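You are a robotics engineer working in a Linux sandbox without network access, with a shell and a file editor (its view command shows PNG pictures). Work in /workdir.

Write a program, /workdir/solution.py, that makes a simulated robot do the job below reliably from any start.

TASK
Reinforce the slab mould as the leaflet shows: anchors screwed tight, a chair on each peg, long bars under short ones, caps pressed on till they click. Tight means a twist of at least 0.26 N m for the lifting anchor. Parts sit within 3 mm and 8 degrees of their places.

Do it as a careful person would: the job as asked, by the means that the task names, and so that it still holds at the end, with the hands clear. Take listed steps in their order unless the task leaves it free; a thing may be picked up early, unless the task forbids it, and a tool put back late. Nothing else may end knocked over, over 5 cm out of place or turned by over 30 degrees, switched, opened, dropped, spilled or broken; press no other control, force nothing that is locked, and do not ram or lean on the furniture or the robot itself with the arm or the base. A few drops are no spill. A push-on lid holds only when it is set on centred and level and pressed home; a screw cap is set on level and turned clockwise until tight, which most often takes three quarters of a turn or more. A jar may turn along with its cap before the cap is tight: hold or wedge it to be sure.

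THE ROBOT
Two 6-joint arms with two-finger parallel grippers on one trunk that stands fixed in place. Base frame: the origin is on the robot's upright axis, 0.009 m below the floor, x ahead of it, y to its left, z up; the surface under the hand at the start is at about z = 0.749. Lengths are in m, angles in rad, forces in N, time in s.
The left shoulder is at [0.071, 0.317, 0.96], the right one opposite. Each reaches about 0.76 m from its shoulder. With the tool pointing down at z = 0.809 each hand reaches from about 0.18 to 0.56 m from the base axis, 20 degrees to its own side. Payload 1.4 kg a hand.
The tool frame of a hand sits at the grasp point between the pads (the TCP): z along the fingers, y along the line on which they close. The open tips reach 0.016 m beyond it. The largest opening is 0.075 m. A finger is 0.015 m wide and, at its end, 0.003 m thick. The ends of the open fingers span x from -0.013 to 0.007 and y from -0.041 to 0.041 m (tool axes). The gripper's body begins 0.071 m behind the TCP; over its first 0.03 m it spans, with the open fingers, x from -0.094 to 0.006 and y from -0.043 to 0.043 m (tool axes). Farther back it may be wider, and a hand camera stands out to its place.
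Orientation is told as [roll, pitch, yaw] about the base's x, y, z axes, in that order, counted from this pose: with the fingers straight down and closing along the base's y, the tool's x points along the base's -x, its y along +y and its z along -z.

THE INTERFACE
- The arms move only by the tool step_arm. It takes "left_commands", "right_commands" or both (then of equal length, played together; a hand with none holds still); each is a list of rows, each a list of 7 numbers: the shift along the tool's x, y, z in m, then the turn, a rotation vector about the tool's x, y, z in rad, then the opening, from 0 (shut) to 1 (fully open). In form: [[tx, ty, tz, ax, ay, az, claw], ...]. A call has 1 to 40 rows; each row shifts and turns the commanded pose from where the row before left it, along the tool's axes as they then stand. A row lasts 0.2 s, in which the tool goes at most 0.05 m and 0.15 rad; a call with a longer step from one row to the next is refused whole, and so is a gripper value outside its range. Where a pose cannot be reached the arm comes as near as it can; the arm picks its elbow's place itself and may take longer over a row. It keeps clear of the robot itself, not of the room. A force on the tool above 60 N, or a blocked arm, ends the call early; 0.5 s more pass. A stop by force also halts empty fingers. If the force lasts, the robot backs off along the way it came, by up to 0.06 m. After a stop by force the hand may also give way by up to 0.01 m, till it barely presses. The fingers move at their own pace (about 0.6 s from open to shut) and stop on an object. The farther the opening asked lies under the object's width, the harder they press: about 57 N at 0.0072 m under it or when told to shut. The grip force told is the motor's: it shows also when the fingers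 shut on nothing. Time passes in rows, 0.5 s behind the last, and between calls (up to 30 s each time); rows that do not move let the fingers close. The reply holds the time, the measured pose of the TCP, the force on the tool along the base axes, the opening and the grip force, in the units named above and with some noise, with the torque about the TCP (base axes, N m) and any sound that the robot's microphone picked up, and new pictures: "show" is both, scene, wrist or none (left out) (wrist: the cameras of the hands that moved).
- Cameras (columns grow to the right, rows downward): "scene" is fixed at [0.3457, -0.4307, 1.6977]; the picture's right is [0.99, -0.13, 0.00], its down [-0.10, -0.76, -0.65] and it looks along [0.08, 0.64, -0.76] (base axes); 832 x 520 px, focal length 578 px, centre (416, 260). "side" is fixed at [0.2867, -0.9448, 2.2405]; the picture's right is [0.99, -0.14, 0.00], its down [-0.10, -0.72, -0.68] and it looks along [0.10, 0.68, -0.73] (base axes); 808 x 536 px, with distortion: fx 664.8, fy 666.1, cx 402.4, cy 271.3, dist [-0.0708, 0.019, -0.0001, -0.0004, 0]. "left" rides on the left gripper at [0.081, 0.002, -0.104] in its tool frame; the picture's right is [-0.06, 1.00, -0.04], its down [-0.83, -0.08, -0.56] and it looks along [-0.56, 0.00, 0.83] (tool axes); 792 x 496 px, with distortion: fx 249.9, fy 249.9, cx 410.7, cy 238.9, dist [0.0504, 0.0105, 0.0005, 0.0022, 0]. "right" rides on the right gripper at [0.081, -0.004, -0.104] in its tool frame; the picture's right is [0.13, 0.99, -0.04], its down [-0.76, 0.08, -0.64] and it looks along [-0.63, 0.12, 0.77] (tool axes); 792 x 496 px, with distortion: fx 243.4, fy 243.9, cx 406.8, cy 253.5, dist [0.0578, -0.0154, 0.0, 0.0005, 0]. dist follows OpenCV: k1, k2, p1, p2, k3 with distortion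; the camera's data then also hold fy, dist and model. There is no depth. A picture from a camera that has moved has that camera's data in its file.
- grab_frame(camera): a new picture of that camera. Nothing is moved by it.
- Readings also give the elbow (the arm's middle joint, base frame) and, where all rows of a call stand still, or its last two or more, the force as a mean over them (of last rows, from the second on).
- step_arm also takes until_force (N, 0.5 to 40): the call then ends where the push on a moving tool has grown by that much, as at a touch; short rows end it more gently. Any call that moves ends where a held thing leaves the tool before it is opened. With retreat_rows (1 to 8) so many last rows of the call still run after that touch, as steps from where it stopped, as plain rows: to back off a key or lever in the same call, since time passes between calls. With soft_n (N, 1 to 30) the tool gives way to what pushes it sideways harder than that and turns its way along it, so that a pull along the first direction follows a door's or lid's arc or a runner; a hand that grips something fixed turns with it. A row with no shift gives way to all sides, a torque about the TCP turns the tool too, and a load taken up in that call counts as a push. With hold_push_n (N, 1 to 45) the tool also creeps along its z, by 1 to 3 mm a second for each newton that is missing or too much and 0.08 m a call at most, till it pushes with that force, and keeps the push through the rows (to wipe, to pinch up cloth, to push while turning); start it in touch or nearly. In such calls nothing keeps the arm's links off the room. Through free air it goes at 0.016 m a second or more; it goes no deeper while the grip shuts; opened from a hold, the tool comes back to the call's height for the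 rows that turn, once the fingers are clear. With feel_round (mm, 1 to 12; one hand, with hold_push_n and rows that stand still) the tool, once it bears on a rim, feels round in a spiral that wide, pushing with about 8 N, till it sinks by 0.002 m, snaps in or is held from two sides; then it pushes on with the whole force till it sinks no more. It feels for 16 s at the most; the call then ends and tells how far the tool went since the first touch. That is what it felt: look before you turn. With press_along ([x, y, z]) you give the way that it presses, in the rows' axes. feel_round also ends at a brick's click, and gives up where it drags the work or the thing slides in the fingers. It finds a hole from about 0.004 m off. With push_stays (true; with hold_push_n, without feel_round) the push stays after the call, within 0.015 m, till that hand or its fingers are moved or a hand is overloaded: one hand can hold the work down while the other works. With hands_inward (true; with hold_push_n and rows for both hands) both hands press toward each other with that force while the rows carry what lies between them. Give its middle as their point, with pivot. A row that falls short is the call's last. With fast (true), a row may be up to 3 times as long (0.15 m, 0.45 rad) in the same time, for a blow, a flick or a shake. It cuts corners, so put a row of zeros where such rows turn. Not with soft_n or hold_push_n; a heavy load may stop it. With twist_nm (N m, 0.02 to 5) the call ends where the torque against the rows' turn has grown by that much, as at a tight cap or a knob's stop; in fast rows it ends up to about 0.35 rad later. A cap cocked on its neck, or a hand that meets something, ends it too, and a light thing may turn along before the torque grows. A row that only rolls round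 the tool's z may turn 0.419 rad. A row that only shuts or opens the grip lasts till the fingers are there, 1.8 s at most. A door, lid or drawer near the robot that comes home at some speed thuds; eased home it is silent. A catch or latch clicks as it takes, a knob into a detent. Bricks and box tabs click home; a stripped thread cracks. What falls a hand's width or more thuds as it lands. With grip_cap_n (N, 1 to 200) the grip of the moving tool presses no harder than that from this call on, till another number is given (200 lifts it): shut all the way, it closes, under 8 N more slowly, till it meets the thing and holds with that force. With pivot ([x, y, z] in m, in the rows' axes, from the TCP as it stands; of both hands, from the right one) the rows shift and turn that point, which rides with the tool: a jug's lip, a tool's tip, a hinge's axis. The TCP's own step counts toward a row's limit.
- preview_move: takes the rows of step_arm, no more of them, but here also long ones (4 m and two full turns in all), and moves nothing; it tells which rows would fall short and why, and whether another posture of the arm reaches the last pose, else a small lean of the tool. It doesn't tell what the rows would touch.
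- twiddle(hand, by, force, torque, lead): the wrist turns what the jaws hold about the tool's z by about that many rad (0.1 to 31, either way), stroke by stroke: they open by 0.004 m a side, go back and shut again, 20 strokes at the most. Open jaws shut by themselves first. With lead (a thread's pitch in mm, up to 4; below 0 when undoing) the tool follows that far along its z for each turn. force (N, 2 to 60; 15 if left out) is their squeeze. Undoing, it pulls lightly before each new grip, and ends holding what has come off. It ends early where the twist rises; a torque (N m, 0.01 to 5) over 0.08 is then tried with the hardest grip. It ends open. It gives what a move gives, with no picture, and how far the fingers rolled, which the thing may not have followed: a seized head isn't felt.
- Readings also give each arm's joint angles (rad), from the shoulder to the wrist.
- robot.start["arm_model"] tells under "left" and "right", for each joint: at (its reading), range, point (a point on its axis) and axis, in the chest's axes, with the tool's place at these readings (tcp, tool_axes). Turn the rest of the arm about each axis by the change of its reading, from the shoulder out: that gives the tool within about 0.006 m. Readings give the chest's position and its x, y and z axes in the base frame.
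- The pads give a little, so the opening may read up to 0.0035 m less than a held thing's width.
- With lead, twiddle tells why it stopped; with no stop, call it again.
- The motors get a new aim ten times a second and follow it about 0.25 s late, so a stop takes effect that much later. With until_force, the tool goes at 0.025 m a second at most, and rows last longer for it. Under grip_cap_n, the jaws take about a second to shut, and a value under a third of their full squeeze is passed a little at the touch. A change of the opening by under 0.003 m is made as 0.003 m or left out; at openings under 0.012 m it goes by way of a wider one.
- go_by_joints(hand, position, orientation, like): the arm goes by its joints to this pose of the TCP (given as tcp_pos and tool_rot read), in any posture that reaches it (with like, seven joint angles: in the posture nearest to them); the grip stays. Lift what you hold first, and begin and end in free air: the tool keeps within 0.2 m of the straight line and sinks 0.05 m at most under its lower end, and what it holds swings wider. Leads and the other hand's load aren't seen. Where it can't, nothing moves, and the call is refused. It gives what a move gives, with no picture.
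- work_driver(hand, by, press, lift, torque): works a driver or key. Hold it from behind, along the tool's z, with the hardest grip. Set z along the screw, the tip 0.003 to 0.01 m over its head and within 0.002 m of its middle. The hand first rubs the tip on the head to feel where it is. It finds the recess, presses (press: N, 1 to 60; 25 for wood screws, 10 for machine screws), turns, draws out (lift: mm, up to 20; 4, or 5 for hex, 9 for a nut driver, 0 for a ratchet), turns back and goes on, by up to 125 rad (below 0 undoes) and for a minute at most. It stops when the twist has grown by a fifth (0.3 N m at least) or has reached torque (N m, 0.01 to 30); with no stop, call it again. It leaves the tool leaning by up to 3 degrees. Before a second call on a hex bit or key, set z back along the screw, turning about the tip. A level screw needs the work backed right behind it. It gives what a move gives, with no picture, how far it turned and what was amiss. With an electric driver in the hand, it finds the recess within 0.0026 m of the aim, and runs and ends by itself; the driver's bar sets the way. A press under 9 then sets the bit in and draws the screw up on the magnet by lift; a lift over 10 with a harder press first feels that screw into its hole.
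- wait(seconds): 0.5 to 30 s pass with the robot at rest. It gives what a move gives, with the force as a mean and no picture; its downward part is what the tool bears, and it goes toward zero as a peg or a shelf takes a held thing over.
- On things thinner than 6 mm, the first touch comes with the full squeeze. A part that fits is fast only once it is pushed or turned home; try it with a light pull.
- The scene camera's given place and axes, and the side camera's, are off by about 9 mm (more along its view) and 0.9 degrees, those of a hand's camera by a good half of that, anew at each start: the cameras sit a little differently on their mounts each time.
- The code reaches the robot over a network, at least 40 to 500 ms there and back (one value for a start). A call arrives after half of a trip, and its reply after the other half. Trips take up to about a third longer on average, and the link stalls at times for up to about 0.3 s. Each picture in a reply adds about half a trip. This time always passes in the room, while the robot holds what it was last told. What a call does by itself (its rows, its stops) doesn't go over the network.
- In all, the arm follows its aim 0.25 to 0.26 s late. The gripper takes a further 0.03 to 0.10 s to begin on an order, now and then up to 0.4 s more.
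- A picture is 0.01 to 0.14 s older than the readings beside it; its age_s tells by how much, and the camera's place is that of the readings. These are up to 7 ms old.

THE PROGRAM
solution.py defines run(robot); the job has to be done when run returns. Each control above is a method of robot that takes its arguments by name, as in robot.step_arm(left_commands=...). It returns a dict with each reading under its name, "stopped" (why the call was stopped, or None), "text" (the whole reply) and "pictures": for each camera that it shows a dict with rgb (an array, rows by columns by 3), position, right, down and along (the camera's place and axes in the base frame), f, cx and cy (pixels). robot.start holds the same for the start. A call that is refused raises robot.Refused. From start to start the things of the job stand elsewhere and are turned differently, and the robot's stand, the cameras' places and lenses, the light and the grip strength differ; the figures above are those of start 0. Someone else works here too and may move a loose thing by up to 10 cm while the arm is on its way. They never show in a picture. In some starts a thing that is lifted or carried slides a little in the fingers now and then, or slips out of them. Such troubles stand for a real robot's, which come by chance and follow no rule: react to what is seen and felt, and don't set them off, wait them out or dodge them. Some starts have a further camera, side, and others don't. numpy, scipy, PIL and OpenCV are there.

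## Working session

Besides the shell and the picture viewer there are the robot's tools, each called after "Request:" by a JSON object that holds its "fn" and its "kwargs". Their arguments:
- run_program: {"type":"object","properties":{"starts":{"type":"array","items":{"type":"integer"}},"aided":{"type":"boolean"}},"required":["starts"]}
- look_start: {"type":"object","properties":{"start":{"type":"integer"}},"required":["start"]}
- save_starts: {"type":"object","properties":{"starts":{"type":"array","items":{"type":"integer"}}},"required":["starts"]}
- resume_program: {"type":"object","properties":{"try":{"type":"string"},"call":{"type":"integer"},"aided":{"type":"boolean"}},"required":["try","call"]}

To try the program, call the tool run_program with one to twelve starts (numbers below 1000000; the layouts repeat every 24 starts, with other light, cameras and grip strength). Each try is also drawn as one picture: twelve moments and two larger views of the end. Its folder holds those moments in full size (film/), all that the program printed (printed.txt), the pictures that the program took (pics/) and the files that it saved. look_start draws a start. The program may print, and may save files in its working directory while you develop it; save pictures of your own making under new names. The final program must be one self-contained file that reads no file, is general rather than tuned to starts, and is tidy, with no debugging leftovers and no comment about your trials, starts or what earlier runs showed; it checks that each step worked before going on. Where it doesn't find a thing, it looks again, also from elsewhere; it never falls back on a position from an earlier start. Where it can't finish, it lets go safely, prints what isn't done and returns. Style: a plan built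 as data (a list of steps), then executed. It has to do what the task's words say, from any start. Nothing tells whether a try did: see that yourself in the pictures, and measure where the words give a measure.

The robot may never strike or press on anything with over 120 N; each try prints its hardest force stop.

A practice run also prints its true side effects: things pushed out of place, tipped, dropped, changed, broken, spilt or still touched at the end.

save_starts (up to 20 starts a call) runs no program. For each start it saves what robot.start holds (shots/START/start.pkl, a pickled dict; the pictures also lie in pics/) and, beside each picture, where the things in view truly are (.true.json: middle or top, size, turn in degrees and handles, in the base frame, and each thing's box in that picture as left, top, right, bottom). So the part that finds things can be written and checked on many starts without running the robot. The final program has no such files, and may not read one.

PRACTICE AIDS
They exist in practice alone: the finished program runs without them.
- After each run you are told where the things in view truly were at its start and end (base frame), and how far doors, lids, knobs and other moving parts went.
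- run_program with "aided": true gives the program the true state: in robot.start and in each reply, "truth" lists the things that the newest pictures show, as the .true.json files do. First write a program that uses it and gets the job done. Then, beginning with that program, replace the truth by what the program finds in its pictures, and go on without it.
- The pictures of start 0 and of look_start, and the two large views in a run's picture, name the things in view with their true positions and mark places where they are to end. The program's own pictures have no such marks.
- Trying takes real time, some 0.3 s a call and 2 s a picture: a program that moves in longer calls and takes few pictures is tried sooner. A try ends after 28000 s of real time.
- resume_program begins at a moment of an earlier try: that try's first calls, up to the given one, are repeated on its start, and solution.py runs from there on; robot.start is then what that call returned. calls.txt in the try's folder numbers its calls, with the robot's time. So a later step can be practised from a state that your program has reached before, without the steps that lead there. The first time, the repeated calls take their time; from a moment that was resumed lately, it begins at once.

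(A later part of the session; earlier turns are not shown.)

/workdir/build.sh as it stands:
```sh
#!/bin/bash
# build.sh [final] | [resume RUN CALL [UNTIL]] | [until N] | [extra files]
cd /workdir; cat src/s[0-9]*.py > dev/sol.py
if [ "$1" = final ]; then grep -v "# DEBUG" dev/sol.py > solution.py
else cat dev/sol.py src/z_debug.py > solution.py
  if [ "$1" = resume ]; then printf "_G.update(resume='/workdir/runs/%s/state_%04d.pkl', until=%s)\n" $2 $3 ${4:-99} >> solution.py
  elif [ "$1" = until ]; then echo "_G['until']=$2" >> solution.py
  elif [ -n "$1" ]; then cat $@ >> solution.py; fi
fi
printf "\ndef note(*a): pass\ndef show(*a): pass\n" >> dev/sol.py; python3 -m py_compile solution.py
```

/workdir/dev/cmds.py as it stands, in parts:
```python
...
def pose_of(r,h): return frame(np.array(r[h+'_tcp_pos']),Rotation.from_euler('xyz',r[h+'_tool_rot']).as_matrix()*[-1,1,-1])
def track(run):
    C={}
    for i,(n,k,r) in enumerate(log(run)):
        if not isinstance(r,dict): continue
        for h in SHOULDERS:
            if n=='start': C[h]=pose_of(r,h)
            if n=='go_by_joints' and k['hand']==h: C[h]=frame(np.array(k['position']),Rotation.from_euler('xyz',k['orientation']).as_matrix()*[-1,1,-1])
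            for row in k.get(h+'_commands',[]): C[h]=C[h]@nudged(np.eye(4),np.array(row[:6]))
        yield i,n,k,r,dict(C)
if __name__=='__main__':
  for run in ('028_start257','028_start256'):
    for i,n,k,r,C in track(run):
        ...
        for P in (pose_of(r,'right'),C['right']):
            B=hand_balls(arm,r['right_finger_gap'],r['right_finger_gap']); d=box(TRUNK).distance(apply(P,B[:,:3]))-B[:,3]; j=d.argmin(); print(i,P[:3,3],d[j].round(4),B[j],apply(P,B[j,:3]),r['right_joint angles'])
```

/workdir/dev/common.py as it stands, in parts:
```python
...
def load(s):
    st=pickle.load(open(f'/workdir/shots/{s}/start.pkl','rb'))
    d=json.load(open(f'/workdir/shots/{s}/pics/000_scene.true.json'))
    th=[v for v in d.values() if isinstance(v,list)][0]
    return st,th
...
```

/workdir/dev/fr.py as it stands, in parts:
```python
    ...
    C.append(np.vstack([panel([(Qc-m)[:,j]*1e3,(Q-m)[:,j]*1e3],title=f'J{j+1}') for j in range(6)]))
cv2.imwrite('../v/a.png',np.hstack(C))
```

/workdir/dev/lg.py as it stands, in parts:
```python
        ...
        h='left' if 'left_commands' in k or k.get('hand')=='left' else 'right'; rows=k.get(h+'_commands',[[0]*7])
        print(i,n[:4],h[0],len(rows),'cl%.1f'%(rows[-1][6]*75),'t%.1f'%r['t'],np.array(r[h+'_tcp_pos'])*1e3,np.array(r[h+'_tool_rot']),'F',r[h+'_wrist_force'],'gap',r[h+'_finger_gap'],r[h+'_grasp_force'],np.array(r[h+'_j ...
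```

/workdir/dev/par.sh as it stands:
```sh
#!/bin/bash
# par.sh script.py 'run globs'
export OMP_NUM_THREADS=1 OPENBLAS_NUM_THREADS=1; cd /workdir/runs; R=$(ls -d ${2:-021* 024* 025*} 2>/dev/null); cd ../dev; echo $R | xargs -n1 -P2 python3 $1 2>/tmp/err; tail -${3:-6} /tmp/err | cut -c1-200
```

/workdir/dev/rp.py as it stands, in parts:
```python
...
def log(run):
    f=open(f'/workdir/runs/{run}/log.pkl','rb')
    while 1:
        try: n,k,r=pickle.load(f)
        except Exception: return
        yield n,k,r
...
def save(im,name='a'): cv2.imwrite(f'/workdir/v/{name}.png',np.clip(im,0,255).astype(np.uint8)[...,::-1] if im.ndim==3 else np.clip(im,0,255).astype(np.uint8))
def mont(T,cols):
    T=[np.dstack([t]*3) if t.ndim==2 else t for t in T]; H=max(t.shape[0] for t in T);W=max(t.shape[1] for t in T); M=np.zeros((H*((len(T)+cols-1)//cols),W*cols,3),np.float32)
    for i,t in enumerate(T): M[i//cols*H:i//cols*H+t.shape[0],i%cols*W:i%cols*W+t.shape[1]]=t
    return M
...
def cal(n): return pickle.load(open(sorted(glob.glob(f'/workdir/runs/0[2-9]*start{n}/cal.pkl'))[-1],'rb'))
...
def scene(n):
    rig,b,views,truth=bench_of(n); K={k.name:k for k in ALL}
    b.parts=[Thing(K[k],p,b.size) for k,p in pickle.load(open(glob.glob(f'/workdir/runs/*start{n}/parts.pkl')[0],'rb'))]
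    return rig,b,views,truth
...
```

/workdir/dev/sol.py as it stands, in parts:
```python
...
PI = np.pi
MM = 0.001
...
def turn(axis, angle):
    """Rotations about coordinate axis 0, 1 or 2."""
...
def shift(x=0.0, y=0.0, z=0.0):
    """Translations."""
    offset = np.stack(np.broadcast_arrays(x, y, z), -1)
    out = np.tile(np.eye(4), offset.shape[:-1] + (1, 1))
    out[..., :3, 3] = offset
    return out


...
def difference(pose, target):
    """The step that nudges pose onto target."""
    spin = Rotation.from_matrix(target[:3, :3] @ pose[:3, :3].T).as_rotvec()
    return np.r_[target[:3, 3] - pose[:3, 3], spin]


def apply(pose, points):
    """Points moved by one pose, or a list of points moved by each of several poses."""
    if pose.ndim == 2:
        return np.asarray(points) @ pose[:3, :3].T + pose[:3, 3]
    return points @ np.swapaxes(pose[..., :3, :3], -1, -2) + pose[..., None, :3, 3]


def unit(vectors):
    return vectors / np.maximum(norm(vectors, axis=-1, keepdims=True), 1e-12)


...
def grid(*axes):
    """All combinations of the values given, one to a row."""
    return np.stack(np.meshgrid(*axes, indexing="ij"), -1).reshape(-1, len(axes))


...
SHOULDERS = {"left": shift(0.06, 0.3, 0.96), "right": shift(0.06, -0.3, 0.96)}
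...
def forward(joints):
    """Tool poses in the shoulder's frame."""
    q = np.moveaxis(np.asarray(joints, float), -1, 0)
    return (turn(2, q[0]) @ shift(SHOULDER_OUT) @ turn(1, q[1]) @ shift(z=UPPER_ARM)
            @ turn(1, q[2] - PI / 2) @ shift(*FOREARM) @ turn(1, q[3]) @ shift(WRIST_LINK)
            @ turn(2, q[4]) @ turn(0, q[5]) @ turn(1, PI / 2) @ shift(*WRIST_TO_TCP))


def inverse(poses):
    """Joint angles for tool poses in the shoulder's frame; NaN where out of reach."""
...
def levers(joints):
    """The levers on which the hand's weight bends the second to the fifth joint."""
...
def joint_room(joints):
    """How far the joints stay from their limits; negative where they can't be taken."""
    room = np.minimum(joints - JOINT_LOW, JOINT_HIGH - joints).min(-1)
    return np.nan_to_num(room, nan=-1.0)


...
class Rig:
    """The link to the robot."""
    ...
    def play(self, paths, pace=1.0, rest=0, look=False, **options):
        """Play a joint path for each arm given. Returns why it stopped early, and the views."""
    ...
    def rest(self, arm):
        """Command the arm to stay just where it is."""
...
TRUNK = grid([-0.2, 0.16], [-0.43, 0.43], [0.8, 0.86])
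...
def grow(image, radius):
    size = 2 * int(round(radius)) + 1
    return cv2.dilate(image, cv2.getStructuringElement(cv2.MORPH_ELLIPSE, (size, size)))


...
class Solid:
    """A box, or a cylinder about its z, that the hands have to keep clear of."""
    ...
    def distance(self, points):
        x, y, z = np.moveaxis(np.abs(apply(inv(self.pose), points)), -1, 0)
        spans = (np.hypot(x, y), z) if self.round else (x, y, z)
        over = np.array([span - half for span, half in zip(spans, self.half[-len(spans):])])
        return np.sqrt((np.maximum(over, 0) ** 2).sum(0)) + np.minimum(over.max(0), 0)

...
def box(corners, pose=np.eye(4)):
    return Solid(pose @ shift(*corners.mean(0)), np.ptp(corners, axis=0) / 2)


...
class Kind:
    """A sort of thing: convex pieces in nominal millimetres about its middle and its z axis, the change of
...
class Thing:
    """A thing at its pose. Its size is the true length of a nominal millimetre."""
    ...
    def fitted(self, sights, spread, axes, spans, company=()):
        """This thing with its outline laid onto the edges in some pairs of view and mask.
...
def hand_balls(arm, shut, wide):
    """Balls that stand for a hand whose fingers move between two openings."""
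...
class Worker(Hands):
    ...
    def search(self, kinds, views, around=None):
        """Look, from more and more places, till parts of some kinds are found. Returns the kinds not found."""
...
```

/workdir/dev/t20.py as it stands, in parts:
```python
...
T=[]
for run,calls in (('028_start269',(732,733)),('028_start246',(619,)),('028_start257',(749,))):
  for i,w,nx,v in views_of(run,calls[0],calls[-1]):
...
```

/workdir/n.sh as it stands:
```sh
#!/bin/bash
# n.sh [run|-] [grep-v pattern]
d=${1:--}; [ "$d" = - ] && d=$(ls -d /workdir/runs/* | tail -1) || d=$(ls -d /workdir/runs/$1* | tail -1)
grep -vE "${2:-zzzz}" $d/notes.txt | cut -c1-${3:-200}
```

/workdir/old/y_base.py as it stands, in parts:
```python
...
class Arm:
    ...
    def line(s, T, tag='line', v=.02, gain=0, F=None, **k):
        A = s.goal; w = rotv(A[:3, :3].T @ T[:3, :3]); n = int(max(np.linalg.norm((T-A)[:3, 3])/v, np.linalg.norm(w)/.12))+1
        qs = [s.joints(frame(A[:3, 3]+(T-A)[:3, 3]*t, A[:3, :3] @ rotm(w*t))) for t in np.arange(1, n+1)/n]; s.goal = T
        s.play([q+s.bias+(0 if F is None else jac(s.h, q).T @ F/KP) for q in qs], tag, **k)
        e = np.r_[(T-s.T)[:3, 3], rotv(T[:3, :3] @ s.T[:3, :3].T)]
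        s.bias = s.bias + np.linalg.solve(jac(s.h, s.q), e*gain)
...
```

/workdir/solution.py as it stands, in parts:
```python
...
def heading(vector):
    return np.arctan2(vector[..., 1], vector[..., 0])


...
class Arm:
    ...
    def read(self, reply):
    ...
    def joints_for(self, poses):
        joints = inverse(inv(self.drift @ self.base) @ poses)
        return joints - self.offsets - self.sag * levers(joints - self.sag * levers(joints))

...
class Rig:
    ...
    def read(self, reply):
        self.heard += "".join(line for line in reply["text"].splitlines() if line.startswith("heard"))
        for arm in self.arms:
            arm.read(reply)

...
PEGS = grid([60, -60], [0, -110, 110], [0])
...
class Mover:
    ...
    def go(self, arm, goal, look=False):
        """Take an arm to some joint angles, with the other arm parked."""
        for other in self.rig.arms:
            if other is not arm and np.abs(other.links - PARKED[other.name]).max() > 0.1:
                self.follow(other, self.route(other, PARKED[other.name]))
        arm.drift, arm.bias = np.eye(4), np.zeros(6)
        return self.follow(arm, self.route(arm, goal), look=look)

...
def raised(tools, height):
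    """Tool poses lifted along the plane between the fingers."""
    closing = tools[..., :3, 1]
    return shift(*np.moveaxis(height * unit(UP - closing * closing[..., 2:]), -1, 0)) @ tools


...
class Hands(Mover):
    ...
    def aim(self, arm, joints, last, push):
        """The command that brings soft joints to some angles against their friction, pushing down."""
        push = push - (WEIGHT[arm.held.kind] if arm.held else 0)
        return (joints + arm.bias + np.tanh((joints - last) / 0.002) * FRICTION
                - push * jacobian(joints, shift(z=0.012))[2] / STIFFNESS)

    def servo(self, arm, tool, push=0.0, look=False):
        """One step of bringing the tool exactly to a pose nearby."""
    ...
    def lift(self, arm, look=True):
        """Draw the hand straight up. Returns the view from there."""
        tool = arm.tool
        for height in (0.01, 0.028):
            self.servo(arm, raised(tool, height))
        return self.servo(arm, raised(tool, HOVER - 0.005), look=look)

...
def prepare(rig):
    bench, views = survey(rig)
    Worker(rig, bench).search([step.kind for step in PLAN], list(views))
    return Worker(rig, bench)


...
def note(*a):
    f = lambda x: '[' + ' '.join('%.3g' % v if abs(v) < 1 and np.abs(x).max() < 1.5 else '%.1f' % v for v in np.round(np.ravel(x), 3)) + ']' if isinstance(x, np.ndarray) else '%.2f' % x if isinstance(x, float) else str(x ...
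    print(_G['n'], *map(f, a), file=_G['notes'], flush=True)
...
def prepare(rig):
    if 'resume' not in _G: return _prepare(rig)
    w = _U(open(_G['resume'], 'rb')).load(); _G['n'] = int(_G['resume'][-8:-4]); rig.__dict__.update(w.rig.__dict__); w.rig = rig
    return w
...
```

```bash
cd /workdir/dev; cat > t22.py <<'E'
from cmds import *
import re
np.set_printoptions(precision=1)
D=[]
for run in ('028_start246','028_start256','028_start257','028_start269'):
    free={int(l.split()[0]) for l in open(f'../runs/{run}/notes.txt') if ' servo 0.00' in l}
    last={}; R={h:[] for h in SHOULDERS}
    for i,n,k,r,C in track(run):
        if i>720: break
        for h in SHOULDERS:
            q=inverse(inv(SHOULDERS[h])@pose_of(r,h)); c=inverse(inv(SHOULDERS[h])@C[h])
            if i in free and h+'_commands' in k and (r[h+'_grasp_force']<5 or .028<r[h+'_finger_gap']<.0324 or r[h+'_finger_gap']>.037): R[h].append([q,q-last[h][0],c-q,c-last[h][0],levers(q),last[h][1]-last[h][0],np.full(6,i)])
            last[h]=q,c
    for h in R:
        A=np.array(R[h]); D.append(A)
        if len(A)<30: continue
        up=np.array([np.median(A[A[:,1,j]>.002,2,j]) for j in range(6)]); dn=np.array([np.median(A[A[:,1,j]<-.002,2,j]) for j in range(6)])
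        sd=np.array([np.std(np.r_[A[A[:,1,j]>.002,2,j]-up[j],A[A[:,1,j]<-.002,2,j]-dn[j]]) for j in range(6)])
        print(run[-3:],h[0],len(A),'F',(up-dn)*500,'bias',(up+dn)*500,'sd',sd*1e3)
pickle.dump(D,open('/tmp/D.pkl','wb'))
import matplotlib; matplotlib.use('Agg'); import matplotlib.pyplot as plt
f,ax=plt.subplots(2,4,figsize=(15,7))
for row,A in zip(ax,(D[2],D[5])):
    for j in range(4): row[j].scatter(A[:,3,j]*1e3,A[:,1,j]*1e3,s=8,c=A[:,4,1]); row[j].set_xlim(-45,45); row[j].set_ylim(-35,35); row[j].grid()
plt.tight_layout(); plt.savefig('../v/a.png',dpi=90)
E
rm -f ../v/a.png; python3 t22.py
```

```text
246 l 159 F [ 1.7 14.1  7.7  6.8  5.2  3.9] bias [ 0.3 -5.2  2.8  0.8 -0.3 -0.8] sd [4.5 5.2 9.3 8.4 3.9 4.7]
246 r 102 F [ 1.1 12.2  8.9  9.1  6.2  4.7] bias [ 0.7  0.1 -4.8  1.6  1.5 -1.9] sd [ 4.   8.7 13.6  9.6  4.4  5.2]
256 l 258 F [ 3.  12.3  7.9  7.9  4.5  4.4] bias [ 1.7  1.8 -6.1  3.3 -1.   1.7] sd [ 6.7  8.5 13.6  8.5  3.8  5.8]
257 l 164 F [ 2.2 16.4  6.   7.6  4.3  5.8] bias [-0.6 -2.5 -1.7 -0.5  1.2 -0.2] sd [3.5 4.8 8.6 6.5 4.4 3.4]
257 r 91 F [ 1.2 14.7 10.6  7.5  4.2  3.8] bias [-1.  -0.7  0.6 -7.   4.2 -1.2] sd [ 3.8  8.1 12.4  9.1  6.   3.3]
269 l 74 F [ 5.5 13.9  9.3  5.5  5.   4.9] bias [-2.4 -0.8 -3.  -2.4  0.7 -1.9] sd [ 3.5  5.3 10.5  7.7  3.4  3.8]
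269 r 173 F [ 1.9 14.1  6.8  5.9  4.3  5.4] bias [-0.  -2.5 -2.9  1.5  1.1 -0.4] sd [3.  7.1 8.3 6.9 4.1 4.8]Traceback (most recent call last):
  File "/workdir/dev/t22.py", line 21, in <module>
    import matplotlib; matplotlib.use('Agg'); import matplotlib.pyplot as plt
    ^^^^^^^^^^^^^^^^^
ModuleNotFoundError: No module named 'matplotlib'
```

```bash
cd /workdir/dev; cat > t23.py <<'E'
from rp import *
D=pickle.load(open('/tmp/D.pkl','rb')); T=[]
for A in (D[2],D[7]):
    for j in range(4):
        im=np.full((360,380,3),255,np.uint8); P=lambda x,y:(int(190+x*4e3),int(180-y*5e3))
        for g in range(-4,5): cv2.line(im,P(g*.01,-1),P(g*.01,1),(200,)*3 if g else (0,)*3); cv2.line(im,P(-1,g*.01),P(1,g*.01),(200,)*3 if g else (0,)*3)
        for a in A:
            c=np.clip((a[0,2]-.6)/1.6,0,1); cv2.circle(im,P(np.clip(a[1,j],-.045,.045),a[2,j]),2,(255*c,0,255-255*c),-1)
        T.append(im)
save(mont(T,4))
E
python3 t23.py
```

```text
(no output)
```

View /workdir/v/a.png

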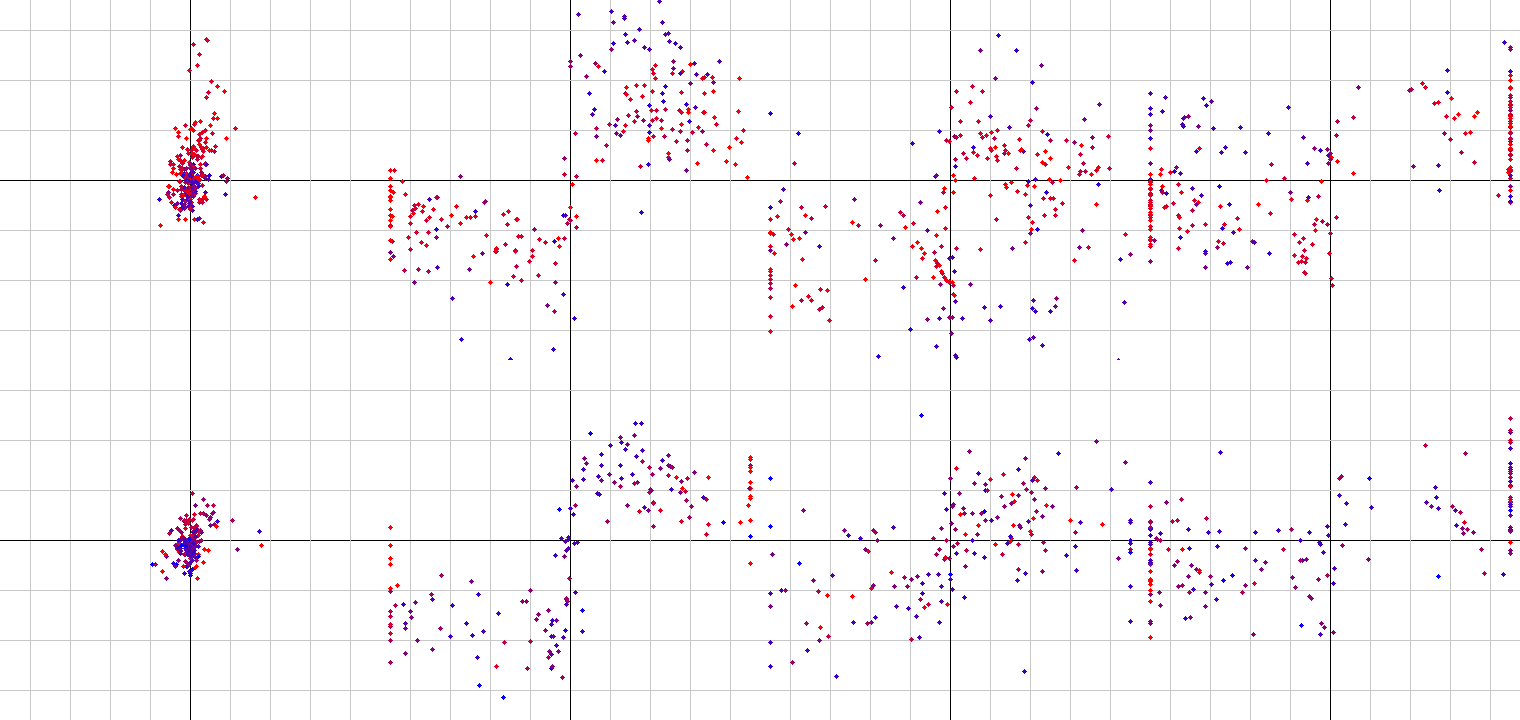

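```bash
cd /workdir/dev; cat > t23.py <<'E'
from rp import *
D=pickle.load(open('/tmp/D.pkl','rb')); T=[]
A=D[2]
G=[i for i,(n,k,r) in enumerate(log('028_start256')) if n=='go_by_joints']
for j in (0,1,2,3,5):
    im=np.full((150,1460,3),255,np.uint8); P=lambda x,y:(int(x*2),int(75-y*2e3))
    for g in range(-3,4): cv2.line(im,P(0,g*.01),P(800,g*.01),(220,)*3 if g else (0,)*3)
    for g in G: cv2.line(im,P(g,-1),P(g,1),(0,200,0))
    for a in A:
        if abs(a[1,j])>.0007: cv2.circle(im,P(a[6,0],a[2,j]),2,(255,0,0) if a[1,j]>0 else (0,0,255),-1)
    T.append(im)
save(mont(T,1))
E
rm ../v/a.png; python3 t23.py
```

```text
(no output)
```

View /workdir/v/a.png

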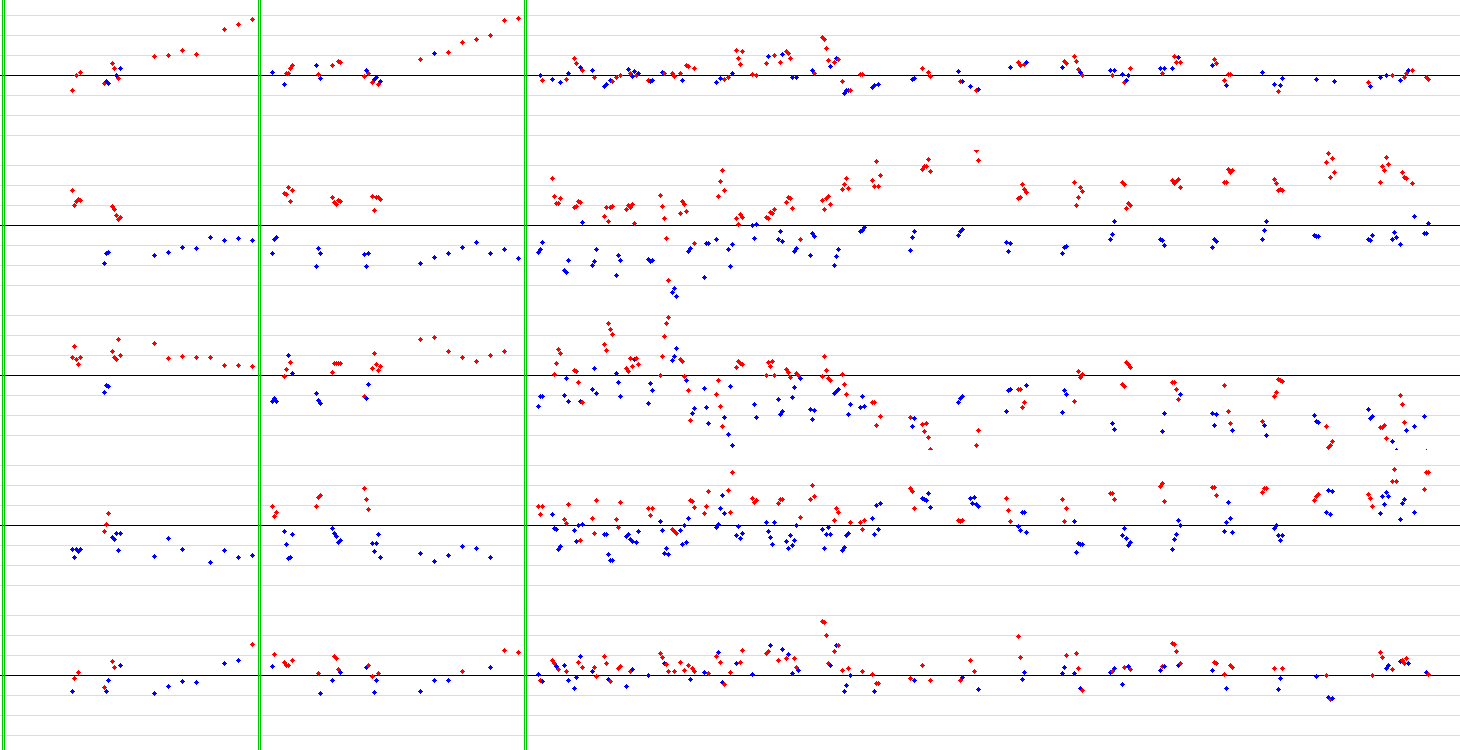

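```bash
cd /workdir/dev; cat > t24.py <<'E'
from rp import *
TK=Kind('trunk',[(TRUNK-TRUNK.mean(0))*1e3],(.5,.3,0))
for n in sys.argv[1:]:
    rig,b,views,truth=scene(n[-3:])
    t=Thing(TK,shift(*TRUNK.mean(0)),MM); f=t.fitted([(v,1-grow(v.hand,4)) for v in views],[.02]*3+[.01]*3+[0],np.eye(3),(25,20,12,8,5,3,3))
    off=np.median([min((p.middle-np.array(x['middle']) for p in b.parts),key=norm) for x in truth if 'middle' in x],0) if truth else 0
    print(n[-3:],(difference(t.pose,f.pose)*1e3).round(1),round(f.match,2),'frame',np.round(off*1e3),[(difference(SHOULDERS[a.name],a.base)*1e3).round().astype(int).tolist() for a in rig.arms])
E
./par.sh t24.py '024*'
```

```text
241 [  8.4  -3.1 -10.4  -2.7   4.1  11.2] 0.41 frame nan [[-1, 0, -7, 1, -8, 0], [-5, 0, -7, 3, -20, 0]]
242 [  6.9   3.5 -13.5  -5.8  -7.3   6.2] 0.47 frame nan [[-3, 2, -9, 1, -22, 0], [-5, -3, -10, 0, -19, 0]]
243 [-7.   2.8 -8.   0.1  8.  21.4] 0.55 frame nan [[-1, 5, -6, 2, -13, 0], [-4, -4, -3, -2, -14, 0]]
245 [-9.8  2.  -9.5 -0.6  7.9 -9.6] 0.57 frame nan [[-3, 2, -5, 3, -9, 0], [-3, -3, -6, 4, -18, 0]]
246 [  4.9   0.6 -10.   -9.4   4.1  16.9] 0.39 frame nan [[-3, 2, -10, -1, -27, 0], [-8, -1, -7, 0, -19, 0]]
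247 [ -6.1   4.  -11.8   0.4   8.2  -2.8] 0.62 frame nan [[-4, -1, -8, -2, -17, 0], [-4, 1, -7, 3, -19, 0]]
248 [-13.1  -4.9  -8.2   5.2   6.9  15. ] 0.53 frame nan [[-1, 4, -8, -6, -13, 0], [-6, -2, -6, 3, -20, 0]]
249 [ -1.9  -1.2 -12.1   0.7   5.2 -10.6] 0.67 frame nan [[-5, 3, -7, 1, -17, 0], [-2, -3, -6, 1, -15, 0]]
250 [ -0.5   2.9 -14.5   3.2   4.4  -1.3] 0.56 frame nan [[-5, -1, -11, 0, -24, 0], [-5, 2, -10, -1, -24, 0]]
251 [  0.9   2.7 -11.3   0.1   4.7  15.4] 0.62 frame nan [[-2, 2, -7, 1, -22, 0], [-5, -1, -6, -1, -11, 0]]
252 [  2.4  -3.9 -15.7   0.6   0.4   0.7] 0.63 frame nan [[-5, 0, -9, -1, -25, 0], [-6, -1, -10, 0, -20, 0]]
numpy/_core/_methods.py:144: RuntimeWarning: invalid value encountered in scalar divide
  ret = ret.dtype.type(ret / rcount)
numpy/_core/fromnumeric.py:3860: RuntimeWarning: Mean of empty slice.
  return _methods._mean(a, axis=axis, dtype=dtype,
numpy/_core/_methods.py:144: RuntimeWarning: invalid value encountered in scalar divide
  ret = ret.dtype.type(ret / rcount)
```

```bash
cd /workdir; cat dev/sol.py > solution.py; cat >> solution.py <<'E'
def run(robot):
    import pickle
    rig=Rig(robot); arm=rig.arms[1]; rig.rest(arm); out=[]; r=np.random.default_rng(0)
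    for gap in (0.075,0.045,0.0):
        arm.opening=gap; rig.play({arm:[np.array([0,0.0,2.0,1.14,0,0])]}); here=arm.base@forward(arm.command); B=hand_balls(arm,gap,gap)
        n=0
        while n<70:
            T=shift(r.uniform(.1,.3),r.uniform(-.55,.1),r.uniform(.755,.82))@turn(2,r.uniform(-3,3))@turn(0,r.normal(0,.3))@turn(1,PI+r.normal(0,.4))
            q=inverse(inv(arm.base)@T); d=(box(TRUNK).distance(apply(T,B[:,:3]))-B[:,3]).min()
            if joint_room(q)<.05 or not -.025<d<-.015: continue
            away=unit(np.array([1,0,.3]) if T[1,3]>-.43 else np.array([.7,-.7,.3]))
            P=np.array([here]+[shift(*away*s)@T for s in np.arange(38,-1,-1)*.0015])
            if joint_room(inverse(inv(arm.base)@P[1]))<.02: continue
            rows=[[*difference(np.eye(4),s).tolist(),gap/.075] for s in inv(P[:-1])@P[1:]]
            try: t=robot.preview_move(right_commands=rows)['text']
            except robot.Refused as e: t='REF'+str(e)
            out.append((gap,P[1:],t)); n+=1
    pickle.dump((arm.mount,out),open('pv.pkl','wb'))
E
```

```text
(no output)
```

Request:
{"fn": "run_program", "kwargs": {"starts": [256]}}

```text
start 256: the program ran to its end; ended at 33 s after 214 calls; force stops 0; side effects: none; picture: runs/029_start256/film.png
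truly, at the start (base frame, m): bar chair middle [0.439, 0.029, 0.77], turned -174.0 degrees; bar chair middle [0.38, -0.075, 0.77], turned -104.0 degrees; bar chair middle [0.531, 0.01, 0.77], turned -77.0 degrees; bar chair middle [0.312, 0.147, 0.77], turned -74.0 degrees; bar chair middle [0.55, 0.19, 0.77], turned 124.0 degrees; bar chair middle [0.238, 0.142, 0.77], turned -161.0 degrees; short ribbed bar middle [0.278, 0.798, 0.767], turned -78.0 degrees; short ribbed bar middle [0.286, 0.757, 0.767], turned -78.0 degrees; short ribbed bar middle [0.295, 0.716, 0.767], turned -78.0 degrees; long ribbed bar middle [0.304, 0.676, 0.767], turned -78.0 degrees; long ribbed bar middle [0.312, 0.635, 0.767], turned -78.0 degrees; chair cap middle [0.497, -0.11, 0.754], turned -172.0 degrees; chair cap middle [0.682, 0.13, 0.754], turned -46.0 degrees; chair cap middle [0.562, 0.062, 0.754], turned -98.0 degrees; chair cap middle [0.487, 0.097, 0.754], turned -83.0 degrees; chair cap middle [0.337, -0.006, 0.754], turned -63.0 degrees
truly, at the end (base frame, m): bar chair middle [0.439, 0.029, 0.77], turned -174.0 degrees; bar chair middle [0.38, -0.075, 0.77], turned -104.0 degrees; bar chair middle [0.531, 0.01, 0.77], turned -77.0 degrees; bar chair middle [0.312, 0.147, 0.77], turned -74.0 degrees; bar chair middle [0.55, 0.19, 0.77], turned 124.0 degrees; bar chair middle [0.238, 0.142, 0.77], turned -161.0 degrees; short ribbed bar middle [0.278, 0.798, 0.767], turned -78.0 degrees; short ribbed bar middle [0.286, 0.757, 0.767], turned -78.0 degrees; short ribbed bar middle [0.295, 0.716, 0.767], turned -78.0 degrees; long ribbed bar middle [0.304, 0.676, 0.767], turned -78.0 degrees; long ribbed bar middle [0.312, 0.635, 0.767], turned -78.0 degrees; chair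 cap middle [0.497, -0.11, 0.754], turned -172.0 degrees; chair cap middle [0.682, 0.13, 0.754], turned -46.0 degrees; chair cap middle [0.562, 0.062, 0.754], turned -98.0 degrees; chair cap middle [0.487, 0.097, 0.754], turned -83.0 degrees; chair cap middle [0.337, -0.006, 0.754], turned -63.0 degrees
```

```bash
cd /workdir/dev; python3 -c "
import pickle,glob
m,o=pickle.load(open(glob.glob('../runs/029*/pv.pkl')[0],'rb'))
for g,P,t in o[:3]: print(t[:500],'...',t[-200:],'\n')"
```

```text
right hand would fall short: row 28, 29, 30, 31, 32, 33, 34, 35, 36, 37, 38, 39 (row 28: the arm would meet the robot's body; short by 0.004 m and 0.0 rad; no clear posture reaches the last pose from here; it does with the tool turned by [-0.244, 0.454, 0.052] rad about the base axes) ... 28: the arm would meet the robot's body; short by 0.004 m and 0.0 rad; no clear posture reaches the last pose from here; it does with the tool turned by [-0.244, 0.454, 0.052] rad about the base axes) 

right hand would fall short: row 18, 19, 20, 21, 22, 23, 24, 25, 26, 27, 28, 29, 30, 31, 32, 33, 34, 35, 36, 37, 38, 39 (row 18: the arm would meet the robot's body; short by 0.004 m and 0.0 rad; no clear posture reaches the last pose from here) ... 21, 22, 23, 24, 25, 26, 27, 28, 29, 30, 31, 32, 33, 34, 35, 36, 37, 38, 39 (row 18: the arm would meet the robot's body; short by 0.004 m and 0.0 rad; no clear posture reaches the last pose from here) 

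right hand would fall short: row 21, 22, 23, 24, 25, 26, 27, 28, 29, 30, 31, 32, 33, 34, 35, 36, 37, 38, 39 (row 21: the arm would meet the robot's body; short by 0.004 m and 0.0 rad; no clear posture reaches the last pose from here; it does with the tool turned by [-0.052, 0.332, -0.401] rad about the base axes) ... 1: the arm would meet the robot's body; short by 0.004 m and 0.0 rad; no clear posture reaches the last pose from here; it does with the tool turned by [-0.052, 0.332, -0.401] rad about the base axes) 
```

```bash
cd /workdir/dev; cat > t25.py <<'E'
from rp import *
import re,types
m,o=pickle.load(open(glob.glob('../runs/029*/pv.pkl')[0],'rb')); arm=types.SimpleNamespace(mount=m); R={}; L=[]
for g,P,t in o:
    x=re.search(r'\(row (\d+): the arm would meet.*?short by ([\d.]+)',t)
    if not x: print(g,t[:90]); continue
    k=int(x[1])-1; T=P[k].copy(); T[:3,3]+=unit(P[0,:3,3]-P[1,:3,3])*float(x[2]); B=hand_balls(arm,g,g); d=box(TRUNK).distance(apply(T,B[:,:3]))-B[:,3]; j=d.argmin()
    part='wrist' if j>=len(B)-5 else 'stalk' if j>=len(B)-10 else 'body' if B[j,2]<-.065 else 'root' if B[j,2]<-.04 else 'finger'
    R.setdefault((part,g),[]).append(round(d[j]*1e3)); L.append((g,T,k))
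    if d[j]>.011 or d[j]<-.004:
        E=np.vstack([grid([.16],np.arange(-.43,.43,.002),[.8,.83,.86]),grid(np.arange(0,.16,.002),[-.43],[.8,.83,.86])]); e=apply(inv(T),E); print(g,part,k,round(d[j]*1e3),(B[j]*1e3).round(),(e[norm(e-B[j,:3],axis=1).argmin()]*1e3).round(),inverse(inv(SHOULDERS['right'])@T).round(1)) if k and len(L)%3==0 else 0
for k in sorted(R): print(k,sorted(R[k]))
pickle.dump(L,open('/tmp/L.pkl','wb'))
E
python3 t25.py
```

```text
0.075 every row is in reach
0.075 stalk 32 -4 [  85.   -5. -106.   22.] [  99.   -1. -117.] [ 0.1  0.1  2.8 -0.2 -0.4 -0.5]
0.075 stalk 18 -5 [  85.   -5. -106.   22.] [ 38. -15. -87.] [ 0.7  0.3  2.5  0.5 -0.3  0.4]
0.075 every row is in reach
0.075 every row is in reach
0.075 stalk 21 -14 [  85.   -5. -106.   22.] [ 44.  -2. -92.] [0.3 0.  2.8 0.1 0.3 0.5]
0.075 wrist 35 -12 [ -44.    0. -154.   41.] [ -65.   21. -156.] [ 1.1  0.6  2.3  0.2 -0.6 -1.1]
0.075 every row is in reach
0.075 every row is in reach
0.075 body 26 -13 [ -94.   43. -101.    4.] [-90.  41. -88.] [ 1.3  0.9  1.5  0.6 -0.4 -1.3]
0.045 body 19 -5 [   6.   43. -101.    4.] [ -4.  44. -99.] [-1.  -0.1  2.9 -0.2  0.1 -0.7]
0.045 every row is in reach
0.045 stalk 38 -22 [  85.   -5. -106.   22.] [  72.   -8. -100.] [ 1.   0.5  2.   0.5 -0.4  0.7]
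0.045 body 25 -8 [ -94.   43. -101.    4.] [ -85.   41. -113.] [ 1.2  0.5  2.1  0.5 -0.3 -1.7]
0.045 body 22 -9 [ -94.   43. -101.    4.] [ -88.   36. -109.] [ 1.   0.2  2.6 -0.  -0.2 -1.6]
0.045 every row is in reach
0.045 every row is in reach
0.045 body 31 -7 [ -94.   43. -101.    4.] [-93.  43. -90.] [ 1.1  0.5  2.3  0.2 -0.2 -1.5]
0.045 every row is in reach
0.045 every row is in reach
0.045 stalk 26 -7 [  85.   -5. -106.   22.] [ 82.  -0. -90.] [-0.4 -0.1  2.8  0.2  0.1  0.6]
0.045 stalk 34 -21 [  85.   -5. -106.   22.] [ 51. -17. -96.] [ 0.7  0.1  2.6  0.3 -0.3  0.3]
0.0 every row is in reach
0.0 body 17 -6 [-94.  43. -71.   3.] [-89.  40. -73.] [ 1.2  0.5  2.   0.2 -0.1 -1.7]
0.0 stalk 35 -20 [  85.   -5. -106.   22.] [ 61. -12. -95.] [-0.1 -0.1  2.8  0.  -0.1 -0.5]
0.0 every row is in reach
0.0 stalk 29 -15 [  85.   -5. -106.   22.] [ 74. -11. -98.] [-1.4  0.1  2.6  0.2  0.3 -0. ]
0.0 every row is in reach
0.0 stalk 12 -10 [  85.   -5. -106.   22.] [ 47. -16. -91.] [ 0.2  0.1  2.8  0.2 -0.3 -0.2]
0.0 every row is in reach
0.0 every row is in reach
0.0 stalk 35 -15 [  85.   -5. -106.   22.] [  88.  -11. -107.] [-1.1  0.3  2.4  0.1  0.4  0.2]
0.0 wrist 35 -12 [ -44.    0. -154.   41.] [ -43.  -29. -157.] [-0.9  0.5  3.  -1.1 -0.1  1.5]
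0.0 every row is in reach
('body', 0.0) [-10, -8, -7, -7, -6, -6, -5, -5, -4, -4, -3, -3, -3, -3, -2, -2, -2, -1, 0, 0, 0, 1, 1, 1, 3, 4, 9]
('body', 0.045) [-15, -9, -8, -7, -5, -4, -4, -2, 0]
('body', 0.075) [-13, -6, -4, -1, 3]
('finger', 0.0) [-3, -1, 1, 3, 3, 3, 3, 3]
('finger', 0.045) [-3, -2, 0, 0, 1, 2, 2, 3, 3, 4, 4, 4, 5, 12, 95]
('finger', 0.075) [-5, -3, -1, 0, 0, 1, 1, 2, 2, 4, 4, 4, 55, 82]
('root', 0.0) [-3, -1, -1, 0, 1, 2, 4, 4]
('root', 0.045) [-2, -1, -1, -1, -1, 0, 0, 0, 1, 1, 1, 1, 1, 1, 1, 1, 1, 2, 2, 2, 2, 3, 3, 3, 4, 4]
('root', 0.075) [-2, -1, -1, 0, 0, 0, 0, 1, 1, 1, 1, 2, 2, 2, 2, 2, 2, 2, 2, 2, 3, 3, 3, 3, 4, 4, 4, 4, 41, 71, 72]
('stalk', 0.0) [-21, -20, -19, -18, -18, -15, -15, -15, -15, -13, -10, -7, -7, -4, 1, 4, 19, 113]
('stalk', 0.045) [-22, -21, -19, -12, -11, -10, -7, -7, -2, -1, -1, 5, 6, 38, 42]
('stalk', 0.075) [-19, -18, -16, -14, -14, -10, -9, -5, -5, -5, -4, 5, 9]
('wrist', 0.0) [-12, -11, -7]
('wrist', 0.075) [-12, -9]
```

```bash
cd /workdir/dev; python3 - <<'E'
from rp import *
import types
m,o=pickle.load(open(glob.glob('../runs/029*/pv.pkl')[0],'rb')); arm=types.SimpleNamespace(mount=m)
S=Solid(SHOULDERS['right'],np.array([.07,.07,.12]),True); o=[]
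for g,T,k in pickle.load(open('/tmp/L.pkl','rb')):
    B=hand_balls(arm,g,g); P=apply(T,B[:,:3]); d=(box(TRUNK).distance(P)-B[:,3]).min(); s=S.distance(P)-B[:,3]
    if d>.008: print(k,round(d*1e3),round(s.min()*1e3),P[s.argmin()],inverse(inv(SHOULDERS['right'])@T).round(1))
    else: o.append(round(s.min()*1e3))
print(sorted(o)[:20])
E
```

```text
0 72 157 [ 0.1646 -0.5039  0.8499] [-1.2  0.4  2.2  0.6  0.5 -1.4]
0 71 155 [ 0.1583 -0.5047  0.8802] [-1.   0.3  2.1  0.7  0.2 -1.4]
0 82 154 [ 0.2157 -0.4637  0.9259] [-0.8  0.4  1.9  1.1 -0.2 -1.9]
21 9 252 [ 0.2501 -0.0378  0.836 ] [ 1.1  0.7  1.7  0.7 -0.8  1.4]
0 55 148 [ 0.1792 -0.482   0.8492] [-0.9  0.9  1.5  1.7 -0.4  1.8]
0 41 62 [ 0.1803 -0.4292  1.0652] [-0.7 -0.2  2.6  0.2  0.2  0.8]
0 95 183 [ 0.1762 -0.5277  0.9003] [-1.2  0.5  1.9  1.   0.   1.5]
0 38 12 [ 0.1541 -0.2563  0.9198] [ 0.2 -0.2  2.6  0.5 -0.2  0.3]
0 42 7 [ 0.1576 -0.319   0.9236] [-0.4 -0.1  2.5  0.5  0.3  0. ]
0 12 85 [ 0.1712 -0.4113  0.9044] [-0.8  0.1  2.3  0.9 -0.1  0.9]
0 19 14 [ 0.166  -0.3068  0.9005] [-0.2 -0.1  2.6  0.4  0.4 -0. ]
0 113 159 [ 0.1347 -0.5634  0.9488] [-1.2  0.6  2.4 -0.8  0.5  0.8]
0 9 234 [ 0.2967 -0.0765  0.8985] [ 1.1  0.6  1.9  0.6 -0.2 -1. ]
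[-32, -25, -24, -24, -23, -19, -18, -17, -16, -15, -12, -8, -6, -6, -3, -1, 3, 4, 5, 8]
```

```bash
cd /workdir/dev; cat > t26.py <<'E'
from rp import *
o=[]
for n in range(240,264):
    rig,b,views,truth=cal(n); P=apply(b.mould.pose,PEGS*b.size); d=np.min([norm((P-a.base[:3,3])[:,:2],axis=1) for a in rig.arms],0); o.append('%d:%.0f-%.0f'%(n,d.min()*1e3,d.max()*1e3))
print(*o)
E
python3 t26.py; cd ..; ./build.sh resume 028_start257 34; cat >> solution.py <<'E'
def _run(robot):
    w=prepare(Rig(robot)); b=w.bench; arm=w.rig.arms[1]; arm.opening=0
    for (x,y),tilt,mode in (((85,-110),.16,0),((85,-110),.35,0),((-30,-110),.6,0),((85,-110),.35,1),((85,-110),.35,2)):
        top=apply(b.mould.pose,np.array([x,y,0])*b.size)
        tool=shift(*top)@turn(2,heading(top-arm.base[:3,3]))@turn(1,PI-tilt)@shift(z=-.016)
        while not joint_room(arm.joints_for(raised(tool,.03)))>.1: tilt+=.02; tool=shift(*top)@turn(2,heading(top-arm.base[:3,3]))@turn(1,PI-tilt)@shift(z=-.016)
        note('CASE',norm((top-arm.base[:3,3])[:2]),tilt,arm.joints_for(tool))
        try:
            w.rig.rest(arm); w.go(arm,arm.joints_for(raised(tool,.03))); w.servo(arm,raised(tool,.01))
            for push in ([4,15,25,32,36,40,44,48,52,56],[4],[4,15,25,32])[mode]:
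                w.rig.play({arm:[w.aim(arm,arm.joints_for(tool),arm.links,push)]},pace=.7)[0] and 1/0
                note('P',push,arm.force,arm.command-arm.motors,norm(difference(forward(arm.command),forward(arm.motors))[:3]))
            for i in range(3*(mode>0)):
                r=robot.step_arm(right_commands=[[0]*7]*20,hold_push_n=45,press_along=(-arm.tool[2,:3]).tolist(),push_stays=True); w.rig.read(r); note('H',arm.force,difference(tool,arm.tool)*1e3)
            if mode: robot.step_arm(right_commands=[[0,0,-.001,0,0,0,0]],until_force=1); w.rig.rest(arm); note('R',arm.force)
            else:
                for push in (30,15,2): w.servo(arm,tool,push)
        except (Trouble,ZeroDivisionError) as e: note('T',e)
        w.lift(arm,look=False)
E
```

```text
240:315-466 241:349-518 242:372-540 243:302-474 244:354-614 245:328-493 246:341-506 247:313-454 248:362-523 249:266-419 250:310-481 251:326-496 252:352-551 253:306-457 254:367-510 255:269-444 256:252-401 257:413-545 258:379-556 259:264-431 260:404-553 261:427-560 262:277-413 263:242-408
```

Request:
{"fn": "resume_program", "kwargs": {"try": "runs/028_start257", "call": 34}}

```text
start 257: the program ran to its end; ended at 302 s after 56 calls; force stops 0; side effects: none; picture: runs/030_start257/film.png
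truly, at the start (base frame, m): bar chair middle [0.371, -0.25, 0.756], turned 129.0 degrees; bar chair middle [0.642, -0.12, 0.756], turned 144.0 degrees; bar chair middle [0.339, -0.135, 0.756], turned -177.0 degrees; bar chair middle [0.425, -0.431, 0.756], turned 27.0 degrees; bar chair middle [0.674, -0.325, 0.756], turned 154.0 degrees; bar chair middle [0.258, -0.071, 0.756], turned 61.0 degrees; short ribbed bar middle [0.603, 0.49, 0.754], turned -104.0 degrees; short ribbed bar middle [0.594, 0.453, 0.754], turned -104.0 degrees; short ribbed bar middle [0.584, 0.414, 0.754], turned -104.0 degrees; long ribbed bar middle [0.575, 0.376, 0.754], turned -104.0 degrees; long ribbed bar middle [0.565, 0.337, 0.754], turned -104.0 degrees; chair cap middle [0.319, 0.016, 0.741], turned -49.0 degrees; chair cap middle [0.422, -0.129, 0.741], turned 121.0 degrees; chair cap middle [0.473, -0.291, 0.741], turned 42.0 degrees; chair cap middle [0.599, -0.222, 0.741], turned -20.0 degrees; chair cap middle [0.564, -0.411, 0.741], turned -19.0 degrees
truly, at the end (base frame, m): bar chair middle [0.371, -0.25, 0.756], turned 129.0 degrees; bar chair middle [0.642, -0.12, 0.756], turned 144.0 degrees; bar chair middle [0.339, -0.135, 0.756], turned -177.0 degrees; bar chair middle [0.425, -0.431, 0.756], turned 27.0 degrees; bar chair middle [0.674, -0.325, 0.756], turned 154.0 degrees; bar chair middle [0.258, -0.071, 0.756], turned 61.0 degrees; short ribbed bar middle [0.603, 0.49, 0.754], turned -104.0 degrees; short ribbed bar middle [0.594, 0.453, 0.754], turned -104.0 degrees; short ribbed bar middle [0.584, 0.414, 0.754], turned -104.0 degrees; long ribbed bar middle [0.575, 0.376, 0.754], turned -104.0 degrees; long ribbed bar middle [0.565, 0.337, 0.754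], turned -104.0 degrees; chair cap middle [0.319, 0.016, 0.741], turned -49.0 degrees; chair cap middle [0.422, -0.129, 0.741], turned 121.0 degrees; chair cap middle [0.473, -0.291, 0.741], turned 42.0 degrees; chair cap middle [0.599, -0.222, 0.741], turned -20.0 degrees; chair cap middle [0.564, -0.411, 0.741], turned -19.0 degrees
CRASH Trouble("the right hand can't reach its pose")
```

```bash
cd /workdir; ./n.sh - "servo|so far" 230
```

```text
34 CASE 0.56 0.32 [0.492 1.3 0.609 0.902 0.008 0.043]
39 P 4 [-10.0 -4.3 5.5] [0.001 0.047 -0.012 0.005 -0.004 -0] 0.02
40 P 15 [4.2 1.4 17.1] [0.001 0.112 0.041 0.045 -0.007 -0.004] 0.08
41 P 25 [3.6 1.3 23.3] [0 0.157 0.078 0.089 -0.009 -0.003] 0.13
42 P 32 [-3.5 -1.4 25.9] [0 0.197 0.081 0.123 -0.01 -0.002] 0.15
43 P 36 [3.5 2.1 30.7] [-0 0.222 0.096 0.14 -0.011 -0.001] 0.17
44 P 40 [5.4 3.2 34.4] [-0 0.246 0.113 0.157 -0.013 -0.001] 0.19
45 P 44 [4.4 3.3 36.7] [-0.002 0.266 0.14 0.167 -0.015 0] 0.21
46 TEXT step_arm stopped in row 1 (right hand): the arm was blocked (hand on something outside); the commanded pose is now the measured one
48 T division by zero
51 CASE 0.56 0.35 [0.492 1.2 0.75 0.799 0.008 0.043]
55 P 4 [6.1 4.2 8.0] [0.001 0.036 0.028 0 0 -0] 0.03
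56 P 15 [-3.2 -1.0 16.1] [-0 0.105 0.062 0.059 -0.004 -0] 0.09
57 P 25 [-0.2 1.2 22.6] [-0 0.156 0.095 0.1 -0.005 0] 0.14
58 P 32 [2.1 2.7 25.6] [-0.002 0.192 0.109 0.147 -0.007 0.001] 0.17
59 P 36 [5.6 2.8 30.5] [-0.002 0.218 0.116 0.168 -0.009 0.001] 0.18
60 P 40 [7.2 3.4 34.7] [-0.003 0.242 0.133 0.187 -0.008 0.001] 0.20
61 TEXT step_arm stopped in row 1 (right hand): the arm was blocked (hand on something outside); the commanded pose is now the measured one
63 T division by zero
66 CASE 0.48 0.60 [0.7 0.7 1.9 -0.0 0.0 0.0]
70 P 4 [-1.5 -2.3 11.8] [0.005 0.042 0.032 0.003 -0.002 -0.002] 0.04
71 P 15 [-0.8 -0.4 21.3] [0.003 0.105 0.065 0.129 0.001 -0] 0.11
72 P 25 [0.3 0.7 26.2] [-0 0.151 0.091 0.235 -0.002 0.001] 0.16
73 P 32 [1.8 2.4 29.3] [-0.002 0.167 0.11 0.313 -0.005 0.002] 0.19
74 TEXT step_arm stopped in row 1 (right hand): the arm was blocked (hand on something outside); the commanded pose is now the measured one
76 T division by zero
79 CASE 0.56 0.35 [0.492 1.2 0.75 0.799 0.008 0.043]
83 P 4 [7.7 3.9 8.4] [-0.005 0.045 0.021 -0.003 0.003 -0.004] 0.03
84 H [-11.7 -5.9 30.5] [-2.9 -0.9 -3.4 -8.9 14.8 -0.2]
85 H [-16.1 -9.2 45.7] [-4.5 -1.9 -13.9 -29.2 52.4 -2.6]
86 H [-16.1 -7.9 45.9] [-4.0 -1.8 -14.2 -31.7 55.6 -2.8]
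87 TEXT step_arm stopped in row 1 (right hand): the force on the tool changed by as much as was asked; the commanded pose now lies on the row's line, as far along as the tool got
88 R [-5.7 -2.4 5.1]
```

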